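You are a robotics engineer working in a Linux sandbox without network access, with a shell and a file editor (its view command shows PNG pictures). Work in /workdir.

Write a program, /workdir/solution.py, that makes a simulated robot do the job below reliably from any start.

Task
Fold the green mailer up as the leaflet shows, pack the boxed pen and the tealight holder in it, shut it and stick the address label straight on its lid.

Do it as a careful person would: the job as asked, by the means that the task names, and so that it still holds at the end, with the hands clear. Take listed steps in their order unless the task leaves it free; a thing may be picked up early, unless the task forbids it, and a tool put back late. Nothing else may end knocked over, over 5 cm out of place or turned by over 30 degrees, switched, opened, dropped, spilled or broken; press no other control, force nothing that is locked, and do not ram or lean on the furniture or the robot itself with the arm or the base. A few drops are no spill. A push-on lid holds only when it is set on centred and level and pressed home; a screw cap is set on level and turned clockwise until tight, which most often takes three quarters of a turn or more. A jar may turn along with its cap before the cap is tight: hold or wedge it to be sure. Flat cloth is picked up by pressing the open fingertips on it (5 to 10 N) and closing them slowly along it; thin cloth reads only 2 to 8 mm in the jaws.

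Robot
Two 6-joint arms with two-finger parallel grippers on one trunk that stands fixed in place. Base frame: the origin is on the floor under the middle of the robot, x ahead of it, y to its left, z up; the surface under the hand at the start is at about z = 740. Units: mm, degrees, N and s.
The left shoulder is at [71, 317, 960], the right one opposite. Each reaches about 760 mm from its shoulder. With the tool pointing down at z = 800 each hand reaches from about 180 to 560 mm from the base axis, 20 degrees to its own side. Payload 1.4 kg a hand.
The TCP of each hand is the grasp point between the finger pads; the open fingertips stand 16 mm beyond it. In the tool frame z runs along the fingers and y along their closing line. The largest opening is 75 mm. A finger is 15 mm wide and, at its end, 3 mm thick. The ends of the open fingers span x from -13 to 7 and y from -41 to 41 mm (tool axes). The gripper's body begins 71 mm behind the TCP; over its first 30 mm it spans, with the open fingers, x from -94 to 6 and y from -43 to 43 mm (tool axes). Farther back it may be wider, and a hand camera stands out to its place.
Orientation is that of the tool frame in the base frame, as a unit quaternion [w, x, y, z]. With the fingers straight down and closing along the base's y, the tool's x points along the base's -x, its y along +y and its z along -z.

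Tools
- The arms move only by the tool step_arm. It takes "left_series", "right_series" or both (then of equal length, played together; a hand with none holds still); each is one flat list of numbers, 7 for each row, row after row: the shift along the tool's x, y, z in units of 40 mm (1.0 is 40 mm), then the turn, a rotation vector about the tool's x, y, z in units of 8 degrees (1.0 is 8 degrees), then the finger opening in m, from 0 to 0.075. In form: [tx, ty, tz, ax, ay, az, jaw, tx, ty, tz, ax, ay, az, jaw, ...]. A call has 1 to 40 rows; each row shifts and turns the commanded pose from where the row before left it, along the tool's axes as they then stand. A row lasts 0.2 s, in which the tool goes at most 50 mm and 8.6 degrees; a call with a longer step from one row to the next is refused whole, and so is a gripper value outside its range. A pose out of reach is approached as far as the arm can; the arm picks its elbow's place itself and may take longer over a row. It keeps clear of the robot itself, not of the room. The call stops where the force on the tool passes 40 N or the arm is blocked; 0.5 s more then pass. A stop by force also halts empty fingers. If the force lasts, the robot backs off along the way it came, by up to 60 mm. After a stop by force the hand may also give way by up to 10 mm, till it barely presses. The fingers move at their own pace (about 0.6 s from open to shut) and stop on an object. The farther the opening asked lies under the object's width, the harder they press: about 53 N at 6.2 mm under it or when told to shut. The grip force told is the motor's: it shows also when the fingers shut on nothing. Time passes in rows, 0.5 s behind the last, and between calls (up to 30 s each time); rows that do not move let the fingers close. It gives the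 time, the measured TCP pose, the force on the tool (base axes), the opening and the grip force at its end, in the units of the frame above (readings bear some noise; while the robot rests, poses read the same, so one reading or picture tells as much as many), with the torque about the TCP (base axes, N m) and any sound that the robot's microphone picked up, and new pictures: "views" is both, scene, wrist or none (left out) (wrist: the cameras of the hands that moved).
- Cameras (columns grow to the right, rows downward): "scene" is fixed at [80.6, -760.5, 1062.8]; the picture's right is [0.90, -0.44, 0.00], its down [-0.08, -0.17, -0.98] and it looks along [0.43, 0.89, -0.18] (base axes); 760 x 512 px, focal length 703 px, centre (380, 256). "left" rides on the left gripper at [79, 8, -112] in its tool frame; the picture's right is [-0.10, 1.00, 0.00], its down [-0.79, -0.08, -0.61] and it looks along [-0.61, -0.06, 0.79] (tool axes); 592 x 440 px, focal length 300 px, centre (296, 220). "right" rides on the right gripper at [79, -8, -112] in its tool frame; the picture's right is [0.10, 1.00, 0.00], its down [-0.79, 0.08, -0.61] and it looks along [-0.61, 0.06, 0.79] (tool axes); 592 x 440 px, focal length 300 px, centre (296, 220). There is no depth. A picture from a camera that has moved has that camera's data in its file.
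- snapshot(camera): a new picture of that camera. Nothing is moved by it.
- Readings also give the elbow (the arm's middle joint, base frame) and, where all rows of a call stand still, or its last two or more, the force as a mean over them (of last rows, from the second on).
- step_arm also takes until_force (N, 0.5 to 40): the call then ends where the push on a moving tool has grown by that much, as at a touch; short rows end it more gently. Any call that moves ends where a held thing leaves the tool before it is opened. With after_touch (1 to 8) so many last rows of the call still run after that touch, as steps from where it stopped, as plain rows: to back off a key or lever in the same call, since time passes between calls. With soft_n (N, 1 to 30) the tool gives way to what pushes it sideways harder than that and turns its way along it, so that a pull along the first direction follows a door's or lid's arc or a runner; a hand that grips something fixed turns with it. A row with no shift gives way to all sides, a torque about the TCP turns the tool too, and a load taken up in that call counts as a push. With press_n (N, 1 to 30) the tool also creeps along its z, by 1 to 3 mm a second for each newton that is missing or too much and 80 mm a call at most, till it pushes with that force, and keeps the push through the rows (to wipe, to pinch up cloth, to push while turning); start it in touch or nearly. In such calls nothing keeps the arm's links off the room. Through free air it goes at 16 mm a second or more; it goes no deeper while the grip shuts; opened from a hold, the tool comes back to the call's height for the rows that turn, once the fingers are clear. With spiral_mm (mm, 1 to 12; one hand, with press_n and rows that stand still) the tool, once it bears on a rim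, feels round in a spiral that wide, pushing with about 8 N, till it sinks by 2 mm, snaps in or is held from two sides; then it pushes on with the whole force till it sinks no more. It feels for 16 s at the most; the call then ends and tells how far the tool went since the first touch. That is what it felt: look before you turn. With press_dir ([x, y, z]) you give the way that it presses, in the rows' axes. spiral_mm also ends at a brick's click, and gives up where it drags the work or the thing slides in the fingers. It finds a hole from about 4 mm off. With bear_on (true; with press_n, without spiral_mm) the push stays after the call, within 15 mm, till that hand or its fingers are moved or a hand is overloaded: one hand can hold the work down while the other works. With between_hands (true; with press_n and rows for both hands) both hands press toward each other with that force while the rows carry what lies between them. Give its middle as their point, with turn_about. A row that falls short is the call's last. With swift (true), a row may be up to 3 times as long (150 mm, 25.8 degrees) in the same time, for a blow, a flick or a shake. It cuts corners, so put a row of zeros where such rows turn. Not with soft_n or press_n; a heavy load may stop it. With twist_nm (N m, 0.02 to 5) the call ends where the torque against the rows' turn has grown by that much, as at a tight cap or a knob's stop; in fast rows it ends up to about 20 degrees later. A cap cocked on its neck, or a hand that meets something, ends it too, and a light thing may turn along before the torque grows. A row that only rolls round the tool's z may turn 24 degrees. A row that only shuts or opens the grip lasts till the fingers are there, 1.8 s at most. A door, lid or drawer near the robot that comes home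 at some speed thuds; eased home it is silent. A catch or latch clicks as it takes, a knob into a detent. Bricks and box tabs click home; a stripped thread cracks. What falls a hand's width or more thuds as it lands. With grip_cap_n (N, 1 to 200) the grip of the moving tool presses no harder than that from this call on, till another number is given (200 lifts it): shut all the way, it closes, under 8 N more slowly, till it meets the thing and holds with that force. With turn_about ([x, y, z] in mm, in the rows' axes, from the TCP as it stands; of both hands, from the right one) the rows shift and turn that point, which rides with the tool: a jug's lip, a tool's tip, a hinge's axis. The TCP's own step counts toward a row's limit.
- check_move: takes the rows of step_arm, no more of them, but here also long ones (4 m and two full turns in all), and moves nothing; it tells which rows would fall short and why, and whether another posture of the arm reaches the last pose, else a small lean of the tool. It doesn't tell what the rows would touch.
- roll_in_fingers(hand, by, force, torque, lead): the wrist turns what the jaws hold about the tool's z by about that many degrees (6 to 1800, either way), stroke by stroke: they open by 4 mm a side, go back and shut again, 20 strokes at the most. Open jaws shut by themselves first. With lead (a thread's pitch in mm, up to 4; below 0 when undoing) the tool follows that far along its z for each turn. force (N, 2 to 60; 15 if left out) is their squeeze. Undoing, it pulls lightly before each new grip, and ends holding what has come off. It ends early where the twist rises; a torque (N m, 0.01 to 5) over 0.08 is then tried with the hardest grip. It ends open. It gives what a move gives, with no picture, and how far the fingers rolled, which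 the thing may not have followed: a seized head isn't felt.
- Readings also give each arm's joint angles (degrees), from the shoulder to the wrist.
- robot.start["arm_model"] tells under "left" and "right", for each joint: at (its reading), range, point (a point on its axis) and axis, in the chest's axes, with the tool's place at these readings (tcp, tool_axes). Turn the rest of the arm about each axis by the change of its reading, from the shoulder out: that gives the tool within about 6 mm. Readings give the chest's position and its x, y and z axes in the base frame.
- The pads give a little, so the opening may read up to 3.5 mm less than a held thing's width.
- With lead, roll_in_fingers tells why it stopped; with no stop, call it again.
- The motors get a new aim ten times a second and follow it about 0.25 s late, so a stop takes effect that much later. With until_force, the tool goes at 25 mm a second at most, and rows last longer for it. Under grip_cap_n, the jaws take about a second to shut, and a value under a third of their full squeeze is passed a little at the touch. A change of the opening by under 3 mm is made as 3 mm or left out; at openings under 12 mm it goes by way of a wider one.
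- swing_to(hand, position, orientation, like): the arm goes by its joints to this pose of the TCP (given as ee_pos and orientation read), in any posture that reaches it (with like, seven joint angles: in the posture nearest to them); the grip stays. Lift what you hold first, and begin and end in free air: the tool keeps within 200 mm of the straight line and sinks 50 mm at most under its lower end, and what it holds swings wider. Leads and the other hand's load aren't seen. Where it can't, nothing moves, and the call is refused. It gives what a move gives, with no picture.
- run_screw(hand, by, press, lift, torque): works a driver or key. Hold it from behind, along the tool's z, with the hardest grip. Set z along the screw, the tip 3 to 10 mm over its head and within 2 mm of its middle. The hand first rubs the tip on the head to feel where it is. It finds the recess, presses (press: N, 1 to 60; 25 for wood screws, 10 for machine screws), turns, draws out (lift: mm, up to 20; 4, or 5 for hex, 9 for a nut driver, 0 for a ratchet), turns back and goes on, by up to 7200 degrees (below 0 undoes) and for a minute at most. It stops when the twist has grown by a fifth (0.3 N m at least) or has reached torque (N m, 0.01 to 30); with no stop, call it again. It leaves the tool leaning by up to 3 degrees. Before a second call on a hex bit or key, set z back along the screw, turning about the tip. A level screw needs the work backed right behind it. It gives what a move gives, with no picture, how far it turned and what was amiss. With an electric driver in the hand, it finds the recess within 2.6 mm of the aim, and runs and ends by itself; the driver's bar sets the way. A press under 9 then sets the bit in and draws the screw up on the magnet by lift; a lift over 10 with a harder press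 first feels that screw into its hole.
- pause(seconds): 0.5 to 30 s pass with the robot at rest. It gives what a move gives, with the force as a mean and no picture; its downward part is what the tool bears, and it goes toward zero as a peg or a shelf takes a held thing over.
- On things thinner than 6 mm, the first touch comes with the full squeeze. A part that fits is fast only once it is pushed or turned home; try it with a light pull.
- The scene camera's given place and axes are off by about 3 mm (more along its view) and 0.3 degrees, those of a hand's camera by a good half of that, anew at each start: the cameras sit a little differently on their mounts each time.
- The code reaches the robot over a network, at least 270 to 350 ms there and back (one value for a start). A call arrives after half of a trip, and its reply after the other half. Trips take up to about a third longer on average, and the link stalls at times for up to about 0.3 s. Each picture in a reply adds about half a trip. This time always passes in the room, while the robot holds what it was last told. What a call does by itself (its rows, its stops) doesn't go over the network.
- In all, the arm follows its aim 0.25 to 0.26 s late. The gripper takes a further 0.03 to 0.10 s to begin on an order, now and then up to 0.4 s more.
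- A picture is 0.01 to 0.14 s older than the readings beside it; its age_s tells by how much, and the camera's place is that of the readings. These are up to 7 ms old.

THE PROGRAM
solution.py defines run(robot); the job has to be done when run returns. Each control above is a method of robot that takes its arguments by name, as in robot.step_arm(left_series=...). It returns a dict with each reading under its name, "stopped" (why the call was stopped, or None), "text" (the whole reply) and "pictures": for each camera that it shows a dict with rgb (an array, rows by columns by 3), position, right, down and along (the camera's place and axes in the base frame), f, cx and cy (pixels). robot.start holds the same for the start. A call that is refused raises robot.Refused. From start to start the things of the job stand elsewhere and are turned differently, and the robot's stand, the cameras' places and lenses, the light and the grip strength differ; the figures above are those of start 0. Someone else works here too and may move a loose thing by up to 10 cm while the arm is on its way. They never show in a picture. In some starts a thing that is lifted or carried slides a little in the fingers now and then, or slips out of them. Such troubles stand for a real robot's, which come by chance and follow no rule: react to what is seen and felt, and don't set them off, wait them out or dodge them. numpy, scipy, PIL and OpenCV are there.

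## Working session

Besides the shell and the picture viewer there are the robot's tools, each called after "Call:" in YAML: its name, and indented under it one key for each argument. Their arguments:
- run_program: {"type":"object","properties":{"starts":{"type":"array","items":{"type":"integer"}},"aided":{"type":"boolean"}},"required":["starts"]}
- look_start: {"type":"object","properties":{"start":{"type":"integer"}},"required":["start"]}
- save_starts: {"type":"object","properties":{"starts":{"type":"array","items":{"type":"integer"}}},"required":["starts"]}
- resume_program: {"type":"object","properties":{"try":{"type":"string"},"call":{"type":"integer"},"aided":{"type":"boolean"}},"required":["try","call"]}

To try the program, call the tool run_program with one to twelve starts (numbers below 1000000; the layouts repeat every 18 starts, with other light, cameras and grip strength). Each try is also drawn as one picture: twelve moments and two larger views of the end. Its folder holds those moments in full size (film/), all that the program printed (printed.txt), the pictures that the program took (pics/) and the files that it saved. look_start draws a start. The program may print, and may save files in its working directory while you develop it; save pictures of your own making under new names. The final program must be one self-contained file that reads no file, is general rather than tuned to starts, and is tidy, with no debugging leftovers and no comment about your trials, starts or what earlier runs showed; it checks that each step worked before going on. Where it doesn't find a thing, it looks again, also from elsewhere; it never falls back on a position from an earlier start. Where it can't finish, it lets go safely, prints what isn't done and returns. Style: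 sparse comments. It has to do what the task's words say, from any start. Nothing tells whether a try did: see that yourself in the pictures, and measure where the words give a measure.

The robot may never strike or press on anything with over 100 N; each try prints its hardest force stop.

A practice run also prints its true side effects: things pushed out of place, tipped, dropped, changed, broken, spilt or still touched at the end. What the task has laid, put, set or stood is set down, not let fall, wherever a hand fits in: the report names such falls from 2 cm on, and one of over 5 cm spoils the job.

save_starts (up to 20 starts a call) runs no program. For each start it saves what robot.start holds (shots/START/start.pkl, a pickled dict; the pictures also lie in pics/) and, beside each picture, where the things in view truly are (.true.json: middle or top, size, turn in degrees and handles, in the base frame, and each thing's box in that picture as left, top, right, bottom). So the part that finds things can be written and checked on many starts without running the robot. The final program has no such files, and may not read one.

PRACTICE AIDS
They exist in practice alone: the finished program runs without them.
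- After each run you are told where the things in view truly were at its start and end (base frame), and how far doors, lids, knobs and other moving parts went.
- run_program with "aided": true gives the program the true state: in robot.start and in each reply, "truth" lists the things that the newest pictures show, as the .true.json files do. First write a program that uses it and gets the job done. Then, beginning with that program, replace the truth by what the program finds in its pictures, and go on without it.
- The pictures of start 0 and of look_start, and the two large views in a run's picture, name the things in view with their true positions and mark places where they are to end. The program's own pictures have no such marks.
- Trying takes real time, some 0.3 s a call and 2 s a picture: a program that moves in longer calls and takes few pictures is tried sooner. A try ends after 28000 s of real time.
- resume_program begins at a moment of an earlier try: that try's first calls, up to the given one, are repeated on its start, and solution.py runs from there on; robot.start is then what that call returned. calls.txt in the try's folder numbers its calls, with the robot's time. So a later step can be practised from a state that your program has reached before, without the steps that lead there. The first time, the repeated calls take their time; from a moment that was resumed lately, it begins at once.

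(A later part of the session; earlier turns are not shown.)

```bash
cd /workdir && cat src/00_head.py src/10_kin.py src/20_card.py
```

```text
"""Folds the green mailer, packs the pen and the tealight holder, shuts it and labels it."""
import contextlib
import copy
import functools
import itertools
import re

import cv2
import numpy as np
from scipy import ndimage
from scipy.optimize import least_squares
from scipy.sparse.csgraph import dijkstra
from scipy.spatial.transform import Rotation

DESK = 740.0
UP, FREE = np.array([0.0, 0.0, 1.0]), np.zeros(3)


class Failed(Exception):
    pass


def vec(*a):
    return np.array(a, float)


def unit(v):
    return v / np.linalg.norm(v)


def wrap(a):
    return (a + 180.0) % 360.0 - 180.0


def cosd(a):
    return np.cos(np.radians(a))


def sind(a):
    return np.sin(np.radians(a))


def atan2d(y, x):
    return np.degrees(np.arctan2(y, x))


def rx(a):
    c, s = cosd(a), sind(a)
    return np.array([[1, 0, 0], [0, c, -s], [0, s, c]])


def ry(a):
    c, s = cosd(a), sind(a)
    return np.array([[c, 0, s], [0, 1, 0], [-s, 0, c]])


def rz(a):
    c, s = cosd(a), sind(a)
    return np.array([[c, -s, 0], [s, c, 0], [0, 0, 1]])


def rot(v):
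    return cv2.Rodrigues(np.radians(np.asarray(v, float)))[0]


def rotvec(R):
    w = vec(R[2, 1] - R[1, 2], R[0, 2] - R[2, 0], R[1, 0] - R[0, 1]) / 2
    s, c = np.linalg.norm(w), (np.trace(R) - 1) / 2
    if c < -0.9:
        return np.degrees(Rotation.from_matrix(R).as_rotvec())
    return w * atan2d(s, c) / max(s, 1e-12)


def pose(p=(0, 0, 0), R=np.eye(3)):
    T = np.eye(4)
    T[:3, :3], T[:3, 3] = R, p
    return T


def inv(T):
    return pose(-T[:3, :3].T @ T[:3, 3], T[:3, :3].T)


def apply(T, P):
    return np.asarray(P, float) @ T[:3, :3].T + T[:3, 3]


def shifted(T, d):
    return pose(T[:3, 3] + d, T[:3, :3])


def blend(A, B, s):
    turn = rot(s * rotvec(A[:3, :3].T @ B[:3, :3]))
    return pose(A[:3, 3] + s * (B[:3, 3] - A[:3, 3]), A[:3, :3] @ turn)


def apart(A, B):
    return np.linalg.norm(A[:3, 3] - B[:3, 3]), np.linalg.norm(rotvec(A[:3, :3].T @ B[:3, :3]))


def turn_about(point, turn):
    R = rot(turn)
    return pose(point - R @ np.asarray(point, float), R)


def grid(*axes):
    return np.stack(np.meshgrid(*axes, indexing='ij'), -1).reshape(-1, len(axes)).astype(float)


def ramp(x, table):
    """The row for x in a table whose first column rises."""
    table = np.array(table, float)
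    return [np.interp(x, table[:, 0], column) for column in table.T[1:]]


def lying(place, z=DESK):
    """The frame, or frames, of something at x, y and yaw."""
    x, y, yaw = np.moveaxis(np.asarray(place, float), -1, 0)
    T = np.zeros(x.shape + (4, 4)) + pose(UP * z)
    T[..., 0, 3], T[..., 1, 3], T[..., 1, 0], T[..., 0, 1] = x, y, sind(yaw), -sind(yaw)
    T[..., 0, 0] = T[..., 1, 1] = cosd(yaw)
    return T
# ---------------------------------------------------------------- arm geometry

DOWN = np.diag([-1.0, 1.0, -1.0])
SIDE = {'left': 1, 'right': -1}
SHOULDER_Z = 960.0
UPPER, FORE, FORE_BEND = 264.0, np.hypot(245.0, 60.0), atan2d(60.0, 245.0)
WRIST_TO_TCP = vec(44.0, 0.0, 166.3)
LIMITS = np.array([[-140, 140], [-88, 118], [14, 175], [-88, 88], [-88, 88], [-118, 118]], float)


def arm_base(side):
    return vec(60.0, 300.0 * SIDE[side], SHOULDER_Z)


def chain(side, q):
    """Tool pose, and a point and the axis of each joint."""
    R0 = rz(q[0])
    p0 = arm_base(side)
    p1 = p0 + R0 @ vec(20, 0, 0)
    p2 = p1 + R0 @ ry(q[1]) @ vec(0, 0, UPPER)
    p3 = p2 + R0 @ ry(q[1] + q[2] - 90) @ vec(245, 0, 60)
    R3 = R0 @ ry(q[1] + q[2] + q[3] - 180)
    p4 = p3 + R3 @ vec(0, 0, -74)
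    R4 = R3 @ rx(q[4])
    R = R4 @ rz(q[5]) @ DOWN
    axes = np.array([UP, R0[:, 1], R0[:, 1], R0[:, 1], R3[:, 0], R4[:, 2]])
    return pose(p4 + R @ WRIST_TO_TCP, R), np.array([p0, p1, p2, p3, p4, p4]), axes


def solve_arm(side, T):
    """Joint angles for tool poses, and the least margin (degrees or half millimetres) to any limit."""
    x, y, z = np.moveaxis(T[..., :3, 3] - T[..., :3, :3] @ WRIST_TO_TCP - arm_base(side), -1, 0)
    yaw, M = atan2d(y, x), np.moveaxis(T[..., :3, :3] @ DOWN, (-2, -1), (0, 1))
    ahead, beside = cosd(yaw) * M[0] + sind(yaw) * M[1], cosd(yaw) * M[1] - sind(yaw) * M[0]
    pitch, spin = atan2d(ahead[2], M[2, 2]), atan2d(beside[0], beside[1])
    roll = -np.degrees(np.arcsin(np.clip(beside[2], -1, 1)))
    r, h = np.hypot(x, y) - 20 + 74 * sind(pitch), z + 74 * cosd(pitch)
    d = np.hypot(r, h)
    bend = np.degrees(np.arccos(np.clip((d * d - UPPER ** 2 - FORE ** 2) / (2 * UPPER * FORE), -1, 1)))
    shoulder = atan2d(r, h) - atan2d(FORE * sind(bend), UPPER + FORE * cosd(bend))
    elbow = bend + FORE_BEND
    q = np.stack([yaw, shoulder, elbow, pitch + 180 - shoulder - elbow, roll, spin], -1)
    slack = np.minimum(q - LIMITS[:, 0], LIMITS[:, 1] - q)
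    slack[..., 2] = np.minimum(LIMITS[2, 1] - elbow, (UPPER + FORE - d) / 2)
    return q, slack.min(-1)


# Errors of the readings: joint offsets, give under gravity, tool offset, base offset.
ERROR_SPREAD = vec(2, 2, 2, 3, 2, 2, .001, .1, .15, .5, .6, .1, 4, 4, 4, .5, .5, .5, 9, 9, 6, .7, .7, .7)


def true_pose(side, q, error):
    T, points, axes = chain(side, q)
    masses = ((1, (points[1] + points[2]) / 2, 1.3), (2, (points[2] + points[3]) / 2, 1.0),
              (3, (points[3] + points[4]) / 2, 0.45), (4, points[4], 0.4), (5, apply(T, (-40, 0, -90)), 0.7))
    torque = np.zeros(6)
    for last, centre, mass in masses:
        lever = centre - points[:last + 1]
        torque[:last + 1] += (axes[:last + 1, 1] * lever[:, 0] - axes[:last + 1, 0] * lever[:, 1]) * mass * 0.00981
    base = pose(arm_base(side))
    mount = base @ pose(error[18:21], rot(error[21:24])) @ inv(base)
    return mount @ chain(side, q + error[:6] + error[6:12] * torque)[0] @ pose(error[12:15], rot(error[15:18]))


def joints_for(side, T, error):
    """The joint readings at which the tool is truly at T, and their margin."""
    aim = T
    for _ in range(3):
        aim = aim @ inv(true_pose(side, solve_arm(side, aim)[0], error)) @ T
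    return solve_arm(side, aim)


def read_pose(reply, side):
    w, x, y, z = reply[side + '_orientation']
    return pose(reply[side + '_ee_pos'], Rotation.from_quat([x, y, z, w]).as_matrix())


# ---------------------------------------------------------------- shape of a hand

TIP = vec(0.0, 0.0, 16.5)
# Cuts through a finger: z, its two ends in x, its thickness.
FINGER = np.array([[16, -6, 6, 3], [0, -19, 6, 5], [-13, -31, 6, 7.5], [-35, -55, 6, 17], [-52, -88, 6, 23],
                   [-68, -94, 6, 23]], float)


def finger_points(jaw, sign):
    points = []
    for z in np.arange(16, -70, -7.0):
        back, front, thick = (np.interp(-z, -FINGER[:, 0], FINGER[:, k]) for k in (1, 2, 3))
        for x in np.linspace(back, front, 2 + int((front - back) / 14)):
            points += [(x, sign * jaw / 2, z), (x, sign * (jaw / 2 + thick), z)]
    return np.array(points)


def rod(a, b, radius):
    count = 2 + int(np.linalg.norm(np.subtract(a, b), axis=-1).max() / max(radius, 10) * 1.2)
    line = np.linspace(a, b, count, axis=-2)
    return np.concatenate([line, np.full(line.shape[:-1] + (1,), radius)], -1)


def moved(T, balls):
    P = balls[..., :3] @ np.swapaxes(T[..., :3, :3], -1, -2) + T[..., None, :3, 3]
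    return np.concatenate([P, np.broadcast_to(balls[..., 3:], P.shape[:-1] + (1,))], -1)


def between(A, B):
    """The least gap between two sets of balls."""
    P, Q = A[..., :3], B[..., :3]
    squares = (P * P).sum(-1)[..., None] + (Q * Q).sum(-1)[..., None, :] - 2 * P @ np.swapaxes(Q, -1, -2)
    return (np.sqrt(np.abs(squares)) - A[..., 3:] - B[..., None, :, 3]).min((-1, -2))


@functools.lru_cache(None)
def hand_parts(side, jaw):
    """Fingers, body, wrist, boom and camera as rows of balls (x, y, z, radius) in the tool frame."""
    fingers = [finger_points(jaw, sign) for sign in (1, -1)]
    body = grid(np.linspace(-86, -4, 6), np.linspace(-38, 38, 6), [-80])
    body = np.vstack([body, grid([-72, -16], [-34, 34], [-102])])
    camera = (85, 8 * SIDE[side], -120)
    return [np.c_[f, np.zeros(len(f))] for f in fingers] + [
        np.c_[body, np.full(len(body), 11.0)], rod((-44, 0, -112), (-44, 0, -175), 33),
        rod((-15, 2 * SIDE[side], -128), camera, 7), rod(camera, camera, 17)]


def arm_parts(side, T, jaw):
    """The same for a pose or a stack of poses, then the wrist's motors, the forearm and the upper arm."""
    q = solve_arm(side, T)[0]

    def toward(angle):
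        return np.stack([sind(angle) * cosd(q[..., 0]), sind(angle) * sind(q[..., 0]), cosd(angle)], -1)

    slope, pitch = q[..., 1] + q[..., 2], q[..., 1:4].sum(-1) - 180
    wrist, shoulder = T[..., :3, 3] - T[..., :3, :3] @ WRIST_TO_TCP, arm_base(side) + 20 * toward(0 * pitch + 90)
    bend, elbow = wrist + 74 * toward(pitch), shoulder + UPPER * toward(q[..., 1])
    near, far = wrist + 50 * toward(pitch + 90), wrist + 72 * toward(pitch + 90)
    return [moved(T, part) for part in hand_parts(side, round(jaw))] + [
        rod(near, far, 36), rod(near, bend, 30), rod(wrist, bend, 38),
        rod(bend, elbow + 40 * toward(slope) + 60 * toward(slope - 90), 36), rod(elbow, shoulder, 46)]


def joined(parts):
    return np.concatenate(parts, -2)
# ---------------------------------------------------------------- the blank
# Mailer frame: u to the right, v to the lid, z up from the desk, origin in the middle of the base.

CARD = 2.6
OUT = {'right': 1, 'left': -1}
OTHER = {'right': 'left', 'left': 'right'}
HALF_U, HALF_V, HEIGHT = 98.3, 59.0, 69.0
EAR_U, WING_U, LID = 94.8, 87.0, 114.5


class Panel:
    """A convex piece of card; the outline's last side is the crease to its parent."""

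    def __init__(self, name, parent, outline, cut):
        self.name, self.parent = name, parent
        self.corners = np.c_[np.array(outline, float), np.full(len(outline), CARD / 2)]
        self.middle = self.corners.mean(0)
        sides = np.roll(self.corners, -1, 0) - self.corners
        normals = np.cross(sides, UP) / np.linalg.norm(sides, axis=1)[:, None]
        self.normals = normals * np.sign(((self.corners - self.middle) * normals).sum(1))[:, None]
        self.offsets = (self.normals * self.corners).sum(1)
        self.pivot, self.axis = self.corners[0], np.cross(UP, self.normals[-1])
        rim = []
        for k, side in enumerate(sides):
            length = np.linalg.norm(side)
            count = max(1, int(length / 5))
            rim += [np.r_[self.corners[k] + side * t, self.normals[k], cut[k] == 'c']
                    for t in (np.arange(count) + 0.5) / count if length > 8 and cut[k] != '-']
        self.rim = np.array(rim)

    def outside(self, P):
        return (P @ self.normals.T - self.offsets).max(-1)


def make_panels():
    def both(half):
        return half + [(-u, v) for u, v in half[::-1]]

    # Sides are c: cut, f: fold, -: of no use to the eye.
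    panels = [Panel('base', None, both([(HALF_U, -HALF_V), (HALF_U, HALF_V)]), 'ffff'),
              Panel('front', 'base', both([(EAR_U, -HALF_V), (EAR_U, -128.3), (12, -128.3)]), 'fc-cff'),
              Panel('back', 'base', both([(EAR_U, HALF_V), (EAR_U, 128)]), 'ffff'),
              Panel('lid', 'back', both([(WING_U, 128), (WING_U, 242.5)]), 'ffff'),
              Panel('tuck', 'lid', both([(82, 242.5), (82, 286), (79.4, 296), (72, 303.2), (62, 305.8)]), 'cccccccccf')]
    ear = [(EAR_U, 64), (149.7, 64), (149.7, 111), (124.6, 124.7), (EAR_U, 126)]
    wing = [(WING_U, 130), (92, 131), (110, 138), (131, 157), (146.5, 180), (146.5, 216), (WING_U, 236.7)]
    for side, s in OUT.items():
        def strip(near, near_v, far, far_v):
            return [(s * near, -near_v), (s * far, -far_v), (s * far, far_v), (s * near, near_v)]

        panels += [Panel(side + '_front_ear', 'front', [(s * u, -v) for u, v in ear], 'ccccf'),
                   Panel(side + '_back_ear', 'back', [(s * u, v) for u, v in ear], 'ccccf'),
                   Panel(side + '_outer', 'base', strip(HALF_U, 60.6, 167.4, 60.6), 'cfcf'),
                   Panel(side + '_top', side + '_outer', strip(167.4, 56.6, 174, 56.6), '-f-f'),
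                   Panel(side + '_inner', side + '_top', strip(174, 56.4, 241.3, 53.4), 'cccf'),
                   Panel(side + '_wing', 'lid', [(s * u, v) for u, v in wing], '-cccccf')]
    return panels


PANELS = make_panels()
INDEX = {p.name: k for k, p in enumerate(PANELS)}
FOLDS = [p.name for p in PANELS[1:]]
RIM = np.vstack([p.rim for p in PANELS])
RIM_PANEL = np.concatenate([np.full(len(p.rim), k) for k, p in enumerate(PANELS)])
CARRIES = np.eye(len(PANELS))
for _k, _panel in enumerate(PANELS[1:], 1):
    CARRIES[_k] += CARRIES[INDEX[_panel.parent]]


def panel_frames(M, angles):
    frames = [M]
    for panel, angle in zip(PANELS[1:], angles):
        frames.append(frames[INDEX[panel.parent]] @ turn_about(panel.pivot, panel.axis * angle))
    return frames


def shaped(**folds):
    return panel_frames(np.eye(4), [folds.get(name, 0.0) for name in FOLDS])


def folded(panel, **folds):
    """Takes a panel of the flat blank to where these folds bring it."""
    return shaped(**folds)[INDEX[panel]]


def card_distance(frames, balls):
    """Distance of each ball from the nearest panel."""
    rows = []
    for panel, T in zip(PANELS, frames):
        P = apply(inv(T), balls[..., :3])
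        rows.append(np.hypot(np.maximum(panel.outside(P), 0), P[..., 2] - CARD / 2))
    return np.min(rows, 0) - CARD / 2 - balls[..., 3]


def on_panels(frames, P, panel):
    F = np.array(frames)[panel]
    return np.einsum('nij,nj->ni', F[:, :3, :3], P) + F[:, :3, 3]


def card_hit(frames, eye, P):
    """For rays from the eye through the points P: how far along (1 is at P) they first meet card."""
    first = np.full(len(P), np.inf)
    for panel, T in zip(PANELS, frames):
        e, Q = apply(inv(T), eye), apply(inv(T), P)
        face = CARD if e[2] > CARD / 2 else 0.0
        t = (face - e[2]) / np.where(np.abs(Q[:, 2] - e[2]) < 1e-6, 1e-6, Q[:, 2] - e[2])
        hit = (t > 0) & (panel.outside(e + (Q - e) * t[:, None]) < 0)
        first[hit] = np.minimum(first[hit], t[hit])
    return first
```

```bash
cd /workdir && cat src/40_rig.py src/45_plan.py
```

```text
# ---------------------------------------------------------------- moving the arms

LAG = vec(0.15, 0.34, 0.25, 0.22, 0.2, 0.2)
STIFFNESS = vec(80, 80, 80, 30, 25, 25)
PARK = {side: pose((300, 340 * SIDE[side], 950), rz(-20 * SIDE[side]) @ ry(-10) @ DOWN) for side in SIDE}


def touch(point, R, x=0.0, y=0.0):
    """The pose that brings the fingertips, or a spot beside them, to a point."""
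    return pose(np.asarray(point, float) - R @ (TIP + vec(x, y, 0)), R)


class Arm:
    def __init__(self, side, reply):
        self.side, self.jaw, self.load = side, 75.0, []
        self.reset(reply)

    def reset(self, reply):
        self.command = read_pose(reply, self.side)
        self.joints = solve_arm(self.side, self.command)[0]
        self.lean, self.trim, self.push, self.rests = np.zeros(6), np.zeros(6), np.zeros(3), 0.2

    def rested(self, reply):
        """Where the free hand comes to rest tells what pose the robot is really aiming at."""
        self.rests += 1
        expected, found = chain(self.side, self.joints + self.trim)[0], read_pose(reply, self.side)
        nearer = blend(expected, found, max(0.15, 1 / self.rests, 1 - 3 / (apart(expected, found)[0] + 0.1)))
        self.command = nearer @ inv(expected) @ self.command

    def lead_in(self, steps):
        joints, jaw, push = steps[0]
        return [(self.joints + s * (joints - self.joints), jaw, s * push) for s in (0.25, 0.5, 0.75)] + steps

    def row(self, joints, jaw, push):
        """Rows that take the joints there, allowing for their friction and for a push on something."""
        self.lean = np.clip(self.lean + (joints - self.joints) / 0.15, -1, 1)
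        self.trim *= np.exp(-np.abs(joints - self.joints) / 10)
        self.joints, self.jaw, self.push = joints, jaw, push
        T, points, axes = chain(self.side, joints)
        torque = np.cross(axes, apply(T, TIP) - points) @ push / 1000
        goal = chain(self.side, joints + self.lean * LAG + self.trim + np.degrees(torque / STIFFNESS))[0]
        step, self.command = inv(self.command) @ goal, goal
        return list(step[:3, 3] / 40) + list(rotvec(step[:3, :3]) / 8) + [np.clip(jaw, 0, 75) / 1000]


class Rig:
    """The robot, moved by true poses. A way is a list of stops: pose, jaw opening and push."""

    def __init__(self, robot):
        self.robot, self.reply = robot, robot.start
        self.arms = {side: Arm(side, self.reply) for side in SIDE}
        self.track, self.desk, self.places, self.clicks = Tracker(), None, {}, 0
        self.holder = self.taken_at = self.grasp = None

    def read_joints(self, side):
        return solve_arm(side, read_pose(self.reply, side))[0]

    def tool(self, side):
        return true_pose(side, self.read_joints(side), self.track.error(side))

    def aim(self, side):
        return true_pose(side, self.arms[side].joints, self.track.error(side))

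    def gap(self, side):
        return self.reply[side + '_finger_gap']

    def parts(self, side):
        return arm_parts(side, self.tool(side), self.gap(side))

    def screens(self):
        """What may stand between a camera and the card, apart from the arms."""
        plinth = grid([100, 172], np.linspace(-520, 520, 27), [780, 872], [0])
        feeder = grid([-60, 60], [-43, 99], [0, FEEDER_TOP], [3])
        return [plinth] + [moved(lying(self.places[LABEL]), feeder) for _ in range(LABEL in self.places)]

    def views(self):
        views = [View(name, picture) for name, picture in self.reply.get('pictures', {}).items()]
        for view in views:
            if view.name != 'scene':
                view.joints = self.read_joints(view.name)
                self.track.mount.setdefault(view.name, inv(read_pose(self.reply, view.name)) @ view.given)
            view.T = self.track.camera(view)
            for side in SIDE:
                view.hide(self.parts(side)[:3] if side == view.name else self.parts(side), view.clear)
            view.screened = view.clear.copy()
            view.hide(self.screens(), view.screened)
        return views

    def snap(self, *cameras):
        """Pictures from these cameras; those of the last move are used where there are any."""
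        for camera in cameras:
            pictures = self.reply.get('pictures') or {}
            if camera not in pictures:
                self.reply = {**self.reply, 'pictures': {**pictures, **self.robot.snapshot(camera=camera)['pictures']}}
        return self.views()

    def play(self, steps, watch=False, views=None, **options):
        """Plays lists of (joints, jaw, push), one for each arm that moves, in the same time."""
        count = max(len(s) for s in steps.values())
        steps = {side: [s[k] for k in np.rint(np.linspace(0, len(s) - 1, count)).astype(int)] for side, s in steps.items()}
        if self.holder and self.holder not in steps:
            arm = self.arms[self.holder]
            steps[self.holder] = [(arm.joints, arm.jaw, np.r_[-0.6 * push[:2], arm.push[2]])
                                  for _, _, push in steps[OTHER[self.holder]]]
        while count:
            series = {side + '_series': [float(n) for step in s[:40] for n in self.arms[side].row(*step)]
                      for side, s in steps.items()}
            if views and count <= 40:
                series['views'] = views
            try:
                self.reply = self.robot.step_arm(**series, **options)
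                trouble = self.reply['stopped'] or 'short' in self.reply['text'] and 'a move fell short'
            except self.robot.Refused as refusal:
                trouble = str(refusal)
            self.clicks += 'click' in self.reply['text']
            if trouble:
                for side in steps:
                    self.arms[side].reset(self.reply)
                slip = re.search(r'row (\d+).*held thing left', trouble)
                if watch or not slip:
                    raise Failed(trouble)
                steps = {side: self.arms[side].lead_in(s[int(slip[1]) - 1:]) for side, s in steps.items()}
            else:
                steps = {side: s[40:] for side, s in steps.items()}
            count = max(len(s) for s in steps.values())

    def line(self, side, way, speed=12.0):
        """Steps along straight lines through the stops of a way."""
        arm, error, offset = self.arms[side], self.track.error(side), pose(TIP)
        last, steps = (self.aim(side) @ offset, arm.jaw, arm.push), []
        for goal in [(T @ offset, jaw, vec(*push)) for T, jaw, push in way]:
            distance, angle = apart(last[0], goal[0])
            count = int(np.ceil(max(distance / speed, angle / 5, abs(goal[1] - last[1]) / 15,
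                                    np.linalg.norm(goal[2] - last[2]) / 5, 1)))
            for s in np.arange(1, count + 1) / count:
                joints, margin = joints_for(side, blend(last[0], goal[0], s) @ inv(offset), error)
                if margin < 0.5:
                    raise Failed(f'the {side} arm does not reach there')
                steps.append((joints, last[1] + s * (goal[1] - last[1]), last[2] + s * (goal[2] - last[2])))
            last = goal
        return steps

    def move(self, side, way, speed=12.0, **options):
        self.play({side: self.line(side, way, speed)}, **options)

    def grip(self, side, jaw, rows=3, **options):
        arm = self.arms[side]
        self.play({side: [(arm.joints, jaw, arm.push)] * rows}, **options)

    def let_go(self, side, jaw=30, back=0.0, up=0.0, **options):
        T, self.holder = self.aim(side), None if self.holder == side else self.holder
        away = shifted(T @ pose((0, 0, -back)), UP * up)
        self.move(side, [(T, max(jaw / 2, self.arms[side].jaw), FREE), (T, jaw, FREE), (away, jaw, FREE)], **options)

    def settle(self, side, within=1.0):
        """Takes up what friction has left between the aim and the free hand."""
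        arm = self.arms[side]
        for _ in range(3):
            if np.linalg.norm(apply(self.tool(side), TIP) - apply(self.aim(side), TIP)) < within:
                return
            arm.trim += np.clip(arm.joints - self.read_joints(side), -1.5, 1.5) * 0.8
            self.play({side: [(arm.joints, arm.jaw, arm.push)]})

    def room(self, side, T, jaw):
        """The least distance of an arm from everything known, for a pose or a stack of poses."""
        balls = joined(arm_parts(side, T, jaw)[:-1] + [moved(T, load) for load in self.arms[side].load])
        things = self.desk.distance(balls) if self.desk else block_distance(PLINTH, balls[..., :3]) - balls[..., 3]
        gaps = [balls[..., 2] - balls[..., 3] - DESK, card_distance(self.track.frames(), balls), things]
        return np.minimum(np.min(gaps, 0).min(-1), between(balls, joined(self.parts(OTHER[side]))) - 14)

    def route(self, side, goal, jaw):
        """Postures that take an arm to the goal through free air."""
        error, start = self.track.error(side), self.aim(side)
        last, margin = joints_for(side, goal, error)
        if margin < 0.5:
            raise Failed(f'the {side} arm does not reach there')
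        ends = (start, self.room(side, start, self.arms[side].jaw)), (goal, self.room(side, goal, jaw))

        def spare(a, b):
            distance, angle = apart(chain(side, a)[0], chain(side, b)[0])
            T = np.array([true_pose(side, q, error) for q in np.linspace(a, b, 3 + int(max(distance / 18, angle / 8)))[1:]])
            need = [room - 2 + 0.1 * np.linalg.norm(T[:, :3, 3] - E[:3, 3], axis=1) for E, room in ends]
            return (self.room(side, T, jaw) - np.minimum(np.min(need, 0), 18)).min()

        def retreats(T):
            away = unit(arm_base(side) - T[:3, 3])
            poses = [shifted(T, UP * 60), T @ pose((0, 0, -70)), shifted(T, UP * 130), T @ pose((0, 0, -140)),
                     shifted(T, vec(0, SIDE[side] * 90, 90)), shifted(T, away * 90 + UP * 70)]
            return [q for q, margin in (joints_for(side, P, error) for P in poses) if margin > 1]

        nodes = [self.arms[side].joints, last, solve_arm(side, PARK[side])[0]] + retreats(start) + retreats(goal)
        weights, known = vec(6, 5, 4, 2, 2, 1), {}
        cost = np.array([[20 + np.linalg.norm((a - b) * weights) for b in nodes] for a in nodes])
        while True:
            before, path = dijkstra(cost, indices=0, return_predecessors=True)[1], [1]
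            while path[0] != 0:
                path.insert(0, before[path[0]])
            fresh = [leg for leg in zip(path[:-1], path[1:]) if leg not in known]
            if not fresh:
                return [nodes[k] for k in path]
            for i, k in fresh:
                known[i, k] = known[k, i] = spare(nodes[i], nodes[k])
                cost[i, k] = cost[k, i] = cost[i, k] + (known[i, k] < 0) * (3000 - 500 * known[i, k])

    def travel(self, side, goal, jaw=None, pace=1.0, **options):
        jaw = self.arms[side].jaw if jaw is None else jaw
        postures, steps = self.route(side, goal, jaw), []
        for a, b in zip(postures[:-1], postures[1:]):
            poses = [chain(side, q)[0] for q in np.linspace(a, b, 9)]
            distance, angle = 8 * np.max([apart(A, B) for A, B in zip(poses[:-1], poses[1:])], axis=0)
            count = int(np.ceil(max(distance / 40, angle / 7, 0.01) / pace))
            steps += [(q, jaw, FREE) for q in np.linspace(a, b, count + 1)[1:]]
        self.play({side: steps + steps[-1:]}, **options)
        self.arms[side].rested(self.reply)

    def park(self, *sides):
        for side in sides:
            if apart(self.aim(side), PARK[side])[0] > 40:
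                self.travel(side, PARK[side])


def stance(camera, out=0.0, back=0.0):
    """Fingers down; the camera sticks out toward an angle, and the tool leans outward and back."""
    return rot((-back, out, 0)) @ rz(camera) @ rx(180)


def natural(side, point, lean, spin=0.0, inward=0.0):
    """The fingers at a point, pointing down and away from the shoulder."""
    way = point - arm_base(side)
    return touch(point, rz(atan2d(way[1], way[0]) - inward * SIDE[side]) @ ry(-lean) @ rz(spin * SIDE[side]) @ DOWN)


def backed(stop, by, jaw):
    return stop[0] @ pose((0, 0, -by)), jaw, FREE


def raised(stop, by, jaw):
    return shifted(stop[0], UP * by), jaw, FREE


def mirrored(side, T):
    return vec(OUT[side], 1, 1, 1)[:, None] * T * vec(1, OUT[side], 1, 1)


class Hand:
    """A hand led in the mailer's frame as the right one would be; the left one does the mirror image."""

    def __init__(self, rig, side):
        self.rig, self.side = rig, side

    @property
    def other(self):
        return Hand(self.rig, OTHER[self.side])

    def travel(self, stop, **options):
        self.rig.travel(self.side, self.rig.track.M @ mirrored(self.side, stop[0]), stop[1], **options)

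    def steps(self, way, speed=12.0, places=None):
        frames = lying([self.rig.track.place] * len(way) if places is None else places)
        return self.rig.line(self.side, [(M @ mirrored(self.side, T), jaw, M[:3, :3] @ (vec(OUT[self.side], 1, 1) * push))
                                         for M, (T, jaw, push) in zip(frames, way)], speed)

    def move(self, way, speed=12.0, places=None, **options):
        """With places, the hand takes the mailer along to one for each stop."""
        self.rig.play({self.side: self.steps(way, speed, places)}, **options)
        if places is not None:
            self.rig.track.x[PLACE] = places[-1]

    def press(self, way, most, speed=6.0):
        """Goes on stop by stop till the hand pushes that hard."""
        for stop in way:
            self.move([stop], speed)
            if np.linalg.norm(self.rig.reply[self.side + '_wrist_force']) > most:
                return

    def check_hold(self, what, least=1.0):
        if self.rig.gap(self.side) < least:
            raise Failed(f'the {self.side} hand has not got the {what}')
# ---------------------------------------------------------------- where to work

PLACES = grid(np.arange(280, 521, 20), np.arange(-220, 221, 20), np.arange(-150, 16, 7.5))
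NEARBY = grid(*[np.arange(-14, 15, 7)] * 2, np.arange(-5, 6, 2.5))
OUTLINE = np.vstack([RIM[::4, :3]] + [panel.corners for panel in PANELS])
OUTLINE_PANEL = np.concatenate([RIM_PANEL[::4]] + [np.full(len(panel.corners), k) for k, panel in enumerate(PANELS)])
BASE_CORNERS = grid([-HALF_U, HALF_U], [-HALF_V, HALF_V], [0], [0])


class Scene:
    """A moment of the work: stops of the worker and its helper, and the folds as if the worker were the right hand.
    With a share under 1, the mailer is only so far on its way to the place; one that may sway wants more room."""

    def __init__(self, work=(), helper=(), share=1.0, sway=0.3, **folds):
        self.work, self.helper, self.share, self.sway, self.frames = work, helper, share, sway, shaped(**folds)

    def hands(self, side):
        return [(hand, [(mirrored(hand, T), jaw, push) for T, jaw, push in stops])
                for hand, stops in ((side, self.work), (OTHER[side], self.helper)) if len(stops)]

    def reach(self, rig, side, M):
        return sum(want(16, 5, np.min([solve_arm(hand, M @ T)[1] for T, _, _ in stops], 0)) for hand, stops in self.hands(side))

    def footing(self, rig, side, M):
        rim = on_panels(self.frames, OUTLINE, OUTLINE_PANEL) * vec(OUT[side], 1, 1)
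        room = rig.desk.distance(moved(M, np.c_[rim, np.zeros(len(rim))])).min(-1)
        tips = [(*apply(T, TIP), 12) for _, stops in self.hands(side) for T, _, _ in stops if apply(T, TIP)[2] < 5]
        borne = moved(M, np.vstack([BASE_CORNERS] + tips))
        return (want(11, 3.5, room) + self.sway * want(0, 35, room)
                + want(0, 6, (borne[..., 0] - borne[..., 3]).min(-1) - rig.desk.edge))

    def things(self, rig, side, M):
        def room(hand, T, jaw, push):
            # The command for a push downward lies lower and nearer to the robot, and has to keep off its plinth too.
            balls, toward = joined(arm_parts(hand, T, jaw)[:-1]), (arm_base(hand) - T[:, None, :3, 3]) * vec(1, 1, 0)
            beyond = push[2] * (1.8 * UP - 2.2 * toward / np.linalg.norm(toward, axis=-1, keepdims=True))
            return np.minimum(rig.desk.distance(balls), block_distance(PLINTH, balls[..., :3] + beyond) - balls[..., 3]).min(-1)

        return sum(want(10, 5, np.min([room(hand, M @ T, jaw, push) for T, jaw, push in stops], 0))
                   for hand, stops in self.hands(side))

    def arms(self, rig, side, M):
        arms = [[arm_parts(hand, M @ T, jaw) for T, jaw, _ in stops] for hand, stops in self.hands(side)]
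        links = [moved(np.linalg.inv(M), joined(parts[6:])) * vec(OUT[side], 1, 1, 1) for arm in arms for parts in arm]
        cost = want(2, 6, card_distance(self.frames, joined(links)).min(-1)) if links else 0.0
        if len(arms) == 2:
            cost += want(28, 7, np.min([np.minimum(between(joined(a[6:]), joined(b[2:])), between(joined(a[2:]), joined(b[6:])))
                                        for a in arms[0] for b in arms[1]], 0))
        return cost


def off_by(place, goal):
    return np.linalg.norm((place - goal) * vec(1, 1, 3), axis=-1)


def want(need, scale, got):
    return np.exp(np.minimum((need - got) / scale, 12))


def on_the_way(stops=(), by_helper=False, **folds):
    scenes = [Scene(*(((), stops) if by_helper else (stops, ())), share, **folds) for share in (0.33, 0.67, 1.0)]
    return scenes + [Scene(share=share, **folds) for share in (0.17, 0.5, 0.83)]


def best_place(rig, side, scenes, origin=None):
    """How cramped these scenes are with the mailer at the best place for them, and that place."""
    origin = rig.track.place if origin is None else origin

    def best(places):
        cost = off_by(places, origin) / 150 + 1.5 * (off_by(places, origin) > 0)
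        for test, count in ((Scene.reach, 2000), (Scene.footing, 800), (Scene.things, 200), (Scene.arms, 2)):
            for scene in scenes:
                cost = cost + test(scene, rig, side, lying(origin + scene.share * (places - origin)))
            keep = np.argsort(cost)[:count]
            places, cost = places[keep], cost[keep]
        return cost[0], places

    cost, places = best(np.vstack([origin, *(place + NEARBY for place in best(PLACES)[1])]))
    return cost, places[0]


def detour(rig, goal):
    """The next place on a way that takes the mailer past everything to the goal."""
    scene, start, via = Scene(**rig.track.folds), rig.track.place, np.vstack([goal, PLACES])
    via = via[off_by(via, start) + off_by(via, goal) < off_by(start, goal) + 250]
    path = [a + share * (b - a) for a, b in ((start, via), (via, goal)) for share in np.linspace(0.2, 1, 7)]
    cost = np.max([scene.footing(rig, 'right', lying(places)) for places in path], 0)
    return via[np.argmin(cost + (off_by(via, start) + off_by(via, goal)) / 100 + (off_by(via, goal) > 0))]
```

```bash
cd /workdir && cat src/50_look.py src/60_walls.py src/90_run.py
```

```text
# ---------------------------------------------------------------- looking

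CLOSE_UPS = ((0, 0, 0), (-25, 20, -85), (-20, -25, 85), (10, 25, 50), (-40, 0, 0), (5, -30, -50), (-30, 0, 60), (-30, 0, -60))
OVERVIEWS = ((330, 120, 5, -70), (430, 90, 15, 0), (380, 330, 5, 85), (330, 420, 5, 30), (380, 330, 5, -85))


def see(rig, folds=None, slid=2.0, cameras=(), span=20):
    """Brings the mailer's place up to date, and the folds that should now have these angles."""
    views, prior = rig.snap(*cameras), rig.track
    folds = {name: angle for name, angle in (folds or {}).items() if not prior.fixed[FOLDS.index(name)]}
    before = {name: prior.angle(name) for name in folds}
    prior.loosen(slid, slid / 2, min(slid / 2, 1))
    for name, angle in folds.items():
        prior.expect(name, angle, 8)
    best = prior.after(views)
    if best.share < 0.7:
        elsewhere = prior.searched(views, 120, 35)
        other = elsewhere.after(views)
        if other.score > best.score + 10 and other.share > 0.5:
            prior, best = elsewhere, other
    for name, angle in folds.items():
        most = min(max(angle, before[name]) + span, 92 if name == 'lid' else 175)
        angle = best.scan(views, name, np.arange(most, min(angle, before[name]) - span - 1, -6))
        if abs(angle - best.angle(name)) > 7:
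            refolded = copy.deepcopy(prior)
            refolded.expect(name, angle, 5)
            other = refolded.after(views)
            if other.score > best.score + 5:
                prior, best = refolded, other
    rig.track = best
    return best.share > 0.35


def survey(rig):
    """Finds the flat blank, learns from it where hands and cameras truly are, and maps the desk."""
    rig.track = Tracker()
    views = rig.snap('scene')
    rig.track.x[PLACE] = 390, 0, -80
    rig.track = rig.track.searched([view for view in views if view.name == 'scene'], 240, 100)
    for view in views:
        rig.track = rig.track.after([view])

    def look_from(side, T, first=False):
        rig.travel(side, T, views='wrist')
        views.extend(rig.views())
        if first:
            rig.track.mount[side] = camera_mount(views[-1], rig.track.mount[side], rig.gap(side))
        return see(rig, slid=0)

    rig.park('right', 'left')
    for side in SIDE:
        x, y, _ = apply(rig.track.M, (-30 * SIDE[side], 20, 0))
        point, taken = vec(np.clip(x, 370, 440), SIDE[side] * max(SIDE[side] * y, 10), DESK), 0
        for pitch, roll, spin in CLOSE_UPS:
            R = natural(side, point, -pitch)[:3, :3] @ DOWN @ rx(roll) @ rz(spin) @ DOWN
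            T = touch(point, R) @ pose((0, 0, -115))
            if taken < 6 and joints_for(side, T, rig.track.error(side))[1] > 4 and rig.room(side, T, 75) > 30:
                taken += look_from(side, T, not taken)
        if taken < 3:
            raise Failed('the blank was not found')
        for x, y, lean, spin in OVERVIEWS:
            look_from(side, natural(side, vec(x, y * SIDE[side], 965), lean, spin))
        look_from(side, PARK[side])
    views.append(rig.snap('scene')[-1])
    for view in views:
        view.T = rig.track.camera(view)
    rig.desk = Desk(views, rig.track.M)
    rig.places = stock(views, rig.desk)


def approach(hand, stop, **options):
    """Goes to the first stop of a way and looks; follows if the mailer is not where it was."""
    for _ in range(3):
        before = hand.rig.track.place.copy()
        hand.travel(stop, views='both', **options)
        see(hand.rig)
        if off_by(hand.rig.track.place, before) < 14:
            return
    raise Failed('the mailer does not keep its place')


def review(rig):
    """Measures the mailer's place and all its loose folds anew, from both sides."""
    for side in SIDE:
        middle = rig.track.M[:3, 3]
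        way = unit((middle - arm_base(side)) * vec(1, 1, 0))
        poses = [natural(side, middle - short * way + UP * z, 0) for short, z in ((130, 200), (160, 230), (100, 270), (200, 270))]
        for T in [T for T in poses if solve_arm(side, T)[1] > 10 and rig.room(side, T, 75) > 40][:1]:
            rig.travel(side, T, 75, views='both')
        see(rig, rig.track.folds, 15, ('scene', side), 60)
        rig.park(side)


def drag(rig, place, spots, height):
    """Slides the mailer to a place under a fingertip of each hand."""
    for _ in range(6):
        start = rig.track.place.copy()
        if off_by(start, place) < 18:
            return
        goal = detour(rig, place)
        goal = start + (goal - start) / (1 + abs(goal[2] - start[2]) // 50)
        options, path, frames = {side: [] for side in SIDE}, lying(np.linspace(start, goal, 9)), shaped(**rig.track.folds)
        on_card = card_distance(frames, np.c_[spots, np.tile((height, 0), (len(spots), 1))]) < 5
        for side, spot, (lean, inward) in itertools.product(SIDE, spots[on_card], ((18, 0), (28, 20), (18, -40))):
            T = np.array([natural(side, apply(M, (*spot, height + 1)), lean, 0, inward) for M in path])
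            balls = joined(arm_parts(side, T[::2], 0))
            card = card_distance(frames, moved(np.linalg.inv(path[::2]), balls))[balls[..., 2] > DESK + height + 22]
            cost = (want(14, 5, solve_arm(side, T)[1].min()) + want(15, 5, T[:, 0, 3].min() - rig.desk.edge)
                    + want(12, 5, rig.desk.distance(balls).min()) + want(9, 4, card.min()) - (SIDE[side] * T[:, 1, 3]).mean() / 150)
            options[side].append((cost, T, balls))
        pairs = itertools.product(*(sorted(options[side], key=lambda option: option[0])[:12] for side in SIDE))
        pair = min(pairs, key=lambda p: p[0][0] + p[1][0] + want(30, 7, between(p[0][2], p[1][2]).min()))
        ways = {}
        for side, (_, T, _) in zip(SIDE, pair):
            pulls = [4.5 * step / max(np.linalg.norm(step), 1) for step in np.diff(T[:, :3, 3], axis=0)]
            ways[side] = ([(shifted(T[0], UP * 5), 0, FREE), (T[0], 0, FREE), (T[0], 0, -5 * UP)]
                          + [(P, 0, pull - 5 * UP) for P, pull in zip(T[1:], pulls)]
                          + [(T[-1], 0, -5 * UP), (T[-1], 0, FREE), (shifted(T[-1], UP * 40), 0, FREE)])
            rig.travel(side, shifted(T[0], UP * 35), 0, views='both')
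            see(rig)
        if off_by(rig.track.place, start) < 20:
            for part, views in ((slice(0, 3), None), (slice(3, -3), None), (slice(-3, None), 'both')):
                rig.play({side: rig.line(side, ways[side][part], 10) for side in SIDE}, views=views)
            rig.track.x[PLACE] = goal
            see(rig, slid=12)
# ---------------------------------------------------------------- the back and the front wall

WALLS = {'back': 1, 'front': -1}


def pinch(u, v, slant, camera):
    """A hand that has a panel of the flat blank between its fingers; it comes from the right, slanting to the base."""
    z = -vec(cosd(slant), np.sign(v) * sind(slant), 0)
    x = camera * vec(-sind(slant), np.sign(v) * cosd(slant), 0)
    return touch((u, v, CARD / 2), np.c_[x, np.cross(z, x), z])


EAR_PINCH = {'back': pinch(128, 105, 27, -1), 'front': pinch(128, -105, 38, 1)}
WALL_PINCH = pinch(86, 100, 41, 1)
# Angle of the wall, angle of the ear that leads it, push downward, share of the way to the next place.
TURNS = {'back': [(0, 40, 3, 0), (30, 35, 4, .2), (60, 28, 5, .5), (80, 10, 6, .7), (92, -3, 7, .8), (105, -25, 9, .9),
                  (125, -38, 13, 1), (140, -42, 15, 1), (150, -44, 17, 1)],
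         'front': [(0, 40, 3, 0), (30, 26, 4, .2), (60, 20, 5, .5), (80, 8, 6, .7), (92, -3, 7, .8), (105, -10, 9, .9),
                   (130, -12, 13, 1)]}
BACK_AGAIN = [(125, -34, 5), (105, -22, 2), (92, -16, 1), (75, -16, 0)]
FLATTEN = [(145, 3, -16), (153, 3, -18), (160, 2, -19), (166, 2, -21), (171, 1, -23), (176, 0, -25)]
FLAT_SPOTS = grid([-205, -145, -70, 70, 145, 205], [-35, 15])


def by_ear(wall, angle, ear, down=0.0):
    return folded(f'right_{wall}_ear', **{wall: angle, f'right_{wall}_ear': ear}) @ EAR_PINCH[wall], 0, -down * UP


def press_way(wall):
    R = stance(-90, 20, -15) if wall == 'back' else stance(-90, 25, -5)
    return [(touch((55, 86 * WALLS[wall], z), R), 0, -down * UP) for z, down in ((35, 0), (8, 0), (4, 0), (4, 14))]


def pry_way(wall, force=7.0):
    """A pad pushes on the ear's edge and takes it up by friction: hover, way in, way up, way out."""
    def at(u, z, push=FREE, a=0):
        return touch((u, 86 * WALLS[wall], z), stance(-104, 9 - 0.3 * a, -4), 5, -25), 50, push

    def arc(a, radius, push):
        return at(EAR_U + radius * cosd(a), 1 + radius * sind(a), -push * vec(cosd(a), 0, sind(a)), a)

    way_in = [at(158, 6), at(158, 0, (0, 0, -3)), at(158, 0, (0, 0, -4)), at(148, 0, (2 - force, 0, -3.5)),
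              at(148, 0, (-1 - force, 0, -2.5))]
    return at(165, 30), way_in, [arc(a, 53, force) for a in range(0, 51, 5)], [arc(50, 54, 0), arc(50, 62, 0), at(165, 30)]


def scoop_way(wall):
    """The lower finger goes under the raised ear and lifts it."""
    R, (u, v, _) = by_ear(wall, 0, 40)[0][:3, :3], apply(EAR_PINCH[wall], TIP)
    ear = f'right_{wall}_ear'
    points = [(170, v, 22), (158, v, 7), (143, v, 6.5)]
    points += [apply(folded(ear, **{ear: a}), (r, v, 0)) for a, r in ((22, 142), (32, 139), (40, 135), (41, u))]
    pushes = [FREE] * 3 + [(0, 0, 1), (-1, 0, 1), (-2, 0, 1), (-2, 0, 0)]
    return [(touch(point, R, 0, -15), 30, push) for point, push in zip(points, pushes)]


def on_front(angle, gap=3.0, push=FREE):
    return touch(apply(folded('front', front=angle), (30, -HALF_V - 57, CARD / 2 - gap)), stance(-90, 20, -15)), 0, push


def by_wall(angle, down=0.0):
    return folded('back', back=angle) @ WALL_PINCH, 0, -down * UP


def taking_wall(angle):
    return [backed(by_wall(angle), 55, 45), backed(by_wall(angle), 0, 45), by_wall(angle)]


def lift_scenes(wall):
    hover, way_in, way_up, _ = pry_way(wall)
    back = 75 * (wall == 'front')
    return [Scene([hover, way_in[1], way_up[-1]], press_way(wall)[-1:], back=back),
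            Scene(scoop_way(wall)[::2], press_way(wall)[-1:], back=back)]


def turn_scenes(wall):
    scenes = [Scene([by_ear(wall, a, ear)], share=share, sway=1.5, **{'back': 72, wall: a}) for a, ear, _, share in TURNS[wall][1:]]
    scenes += [Scene(share=share, sway=1.5, **{'back': 72, wall: 30}) for share in (0.1, 0.35)]
    if wall == 'back':
        return scenes + [Scene([by_ear(wall, a, ear), backed(by_ear(wall, a, ear), 45 * (a < 80), 30)], back=a) for a, ear, _ in BACK_AGAIN[1::2]]
    return scenes + [Scene([by_ear(wall, 130, -12), backed(by_ear(wall, 130, -12), 70, 35)],
                           [on_front(127, 35), on_front(176, 3, -25 * UP), on_front(145, 3, -16 * UP), raised(on_front(95, 12), 25, 0)], back=70, front=130)]


def plan_wall(rig, wall):
    """The hand for a wall, the place where it takes the ear, and the place where the wall is turned over."""
    options = []
    for side in SIDE:
        cost, start = best_place(rig, side, lift_scenes(wall) + on_the_way(back=66 * (wall == 'front')))
        more, end = best_place(rig, side, turn_scenes(wall), start)
        options.append((cost + more, side, start, end))
    return min(options)[1:]


def take_ear(hand, wall):
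    rig, helper, ear = hand.rig, hand.other, f'{hand.side}_{wall}_ear'
    approach(helper, press_way(wall)[0])
    helper.move(press_way(wall)[1:], 7)
    rig.holder = helper.side
    rig.track.expect(wall, 0, 1)
    for force in (7, 7, 9, 6, 10):
        if rig.track.angle(ear) > 8:
            break
        hover, way_in, way_up, way_out = pry_way(wall, force)
        approach(hand, hover)
        hand.move(way_in, 5)
        hand.move(way_up)
        hand.move(way_out, views='both')
        see(rig, {ear: 12})
    way = scoop_way(wall)
    approach(hand, way[0])
    hand.move(way[1:2], 8)
    rig.settle(hand.side)
    hand.move(way[2:3], 5)
    hand.move(way[3:], 6)
    hand.move([by_ear(wall, 0, 40)] * 3, 6)
    rig.track.expect(ear, 40, 2)
    rig.holder = None
    helper.move(press_way(wall)[2::-1])
    rig.park(helper.side)
    hand.check_hold('ear')


def turn_wall(hand, wall, goal):
    start, table = hand.rig.track.place.copy(), TURNS[wall][1:]
    for rows in (table[:2], table[2:4], table[4:]):
        hand.move([by_ear(wall, *row[:3]) for row in rows], 8, [start + row[3] * (goal - start) for row in rows])
        hand.rig.track.expect(wall, rows[-1][0] - 4, 5)
        hand.check_hold('ear')


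def carry(hand, goal, lift=0.0):
    """Takes the mailer along in the hand that holds it."""
    rig = hand.rig
    rig.holder = None
    for _ in range(3):
        if off_by(rig.track.place, goal) < 15:
            return
        places = np.linspace(rig.track.place, goal, 5)[[0, 0, 1, 2, 3, 4, 4]]
        poses = lying(places) @ inv(rig.track.M) @ rig.aim(hand.side)
        rig.move(hand.side, [(shifted(T, UP * lift * (0 < k < 6)), 0, FREE) for k, T in enumerate(poses)], 10, views='both')
        rig.track.x[PLACE] = goal
        see(rig, slid=15)


def raise_back(rig):
    if rig.track.angle('back') > 52:
        return
    side, start, end = plan_wall(rig, 'back')
    drag(rig, start, np.vstack([FLAT_SPOTS, grid([-70, 70], [-100, 100, 170])]), CARD)
    hand = Hand(rig, side)
    take_ear(hand, 'back')
    turn_wall(hand, 'back', end)
    hand.move([by_ear('back', *row) for row in BACK_AGAIN], 8, views='both')
    see(rig, {'back': 74, f'{side}_back_ear': -17, f'{OTHER[side]}_back_ear': -4, f'{side}_wing': 0}, 15)
    rig.let_go(side, 30, 45, views='both')
    see(rig, {'back': 69, f'{side}_back_ear': -13}, 6)
    if rig.track.angle('back') <= 52:
        raise Failed('the back wall did not stay up')


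def raise_front(rig):
    if rig.track.angle('front') > 70:
        return
    side, start, end = plan_wall(rig, 'front')
    drag(rig, start, np.vstack([FLAT_SPOTS, grid([-70, 70], [-100])]), CARD)
    hand, helper = Hand(rig, side), Hand(rig, OTHER[side])
    take_ear(hand, 'front')
    turn_wall(hand, 'front', end)
    see(rig, {'front': 127, f'{side}_front_ear': -7, 'back': 66}, 10, ('scene', helper.side))
    approach(helper, on_front(rig.track.angle('front'), 35))
    a = rig.track.angle('front')
    helper.move([on_front(a, 8), on_front(a, 3, (0, 1, -4)), on_front(a + 3, 3, (0, 3, -13))], 8)
    rig.let_go(side, 35, 70)
    helper.press([on_front(a, 3, (0, v, z)) for a, v, z in FLATTEN], 29)
    helper.move([on_front(160, 3, (0, 1, -12)), on_front(140, 3, (0, 2, -8)), on_front(120, 3, (0, 2, -3)), on_front(104),
                 raised(on_front(95, 12), 25, 0)], views='both')
    see(rig, {'front': 86, 'left_front_ear': -21, 'right_front_ear': -21, 'back': 66}, 14, (side,))
    if rig.track.angle('front') <= 70:
        raise Failed('the front wall did not stay up')
# ---------------------------------------------------------------- the job


def pack_pen(rig):
    relocate(rig, [('left', pack_scenes() + shut_scenes())])
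    pack(rig, PEN)


STEPS = [('find the things', survey), ('raise the back wall', raise_back), ('raise the front wall', raise_front),
         ('fold the first side wall', first_side), ('fold the second side wall', second_side),
         ('pack the pen', pack_pen), ('pack the tealight holder', lambda rig: pack(rig, TEALIGHT)),
         ('shut the lid', close_lid), ('turn the box', turn_box), ('stick on the label', stick_label),
         ('press the label down', smooth_label), ('clear the hands', lambda rig: rig.park(*SIDE))]


def withdraw(rig):
    """Lets go of everything but the label, and takes the hands away."""
    rig.holder = None
    with contextlib.suppress(Failed):
        put_back(rig)
    for side in SIDE:
        jaw = 0 if side == 'right' and rig.grasp is not None else min(rig.gap(side) + 25, 75)
        for back, up in ((55, 0), (30, 40), (0, 55), (0, 0)) * bool(apart(rig.aim(side), PARK[side])[0] > 40):
            with contextlib.suppress(Failed):
                rig.let_go(side, jaw, back, up, grip_cap_n=200)
                break
    for side in 2 * list(SIDE):
        with contextlib.suppress(Failed):
            rig.park(side)


def attempt(rig, step, tries=4):
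    for k in range(tries):
        try:
            if k and rig.desk and rig.grasp is None:
                review(rig)
            return step(rig)
        except Failed as trouble:
            print('Trouble:', trouble)
            withdraw(rig)
    raise Failed


def run(robot):
    rig = Rig(robot)
    for k, (_, step) in enumerate(STEPS):
        try:
            attempt(rig, step)
        except Failed:
            print('Not done:', '; '.join(name for name, _ in STEPS[k:]))
            return
    print('The mailer is packed, shut and labelled.')
```

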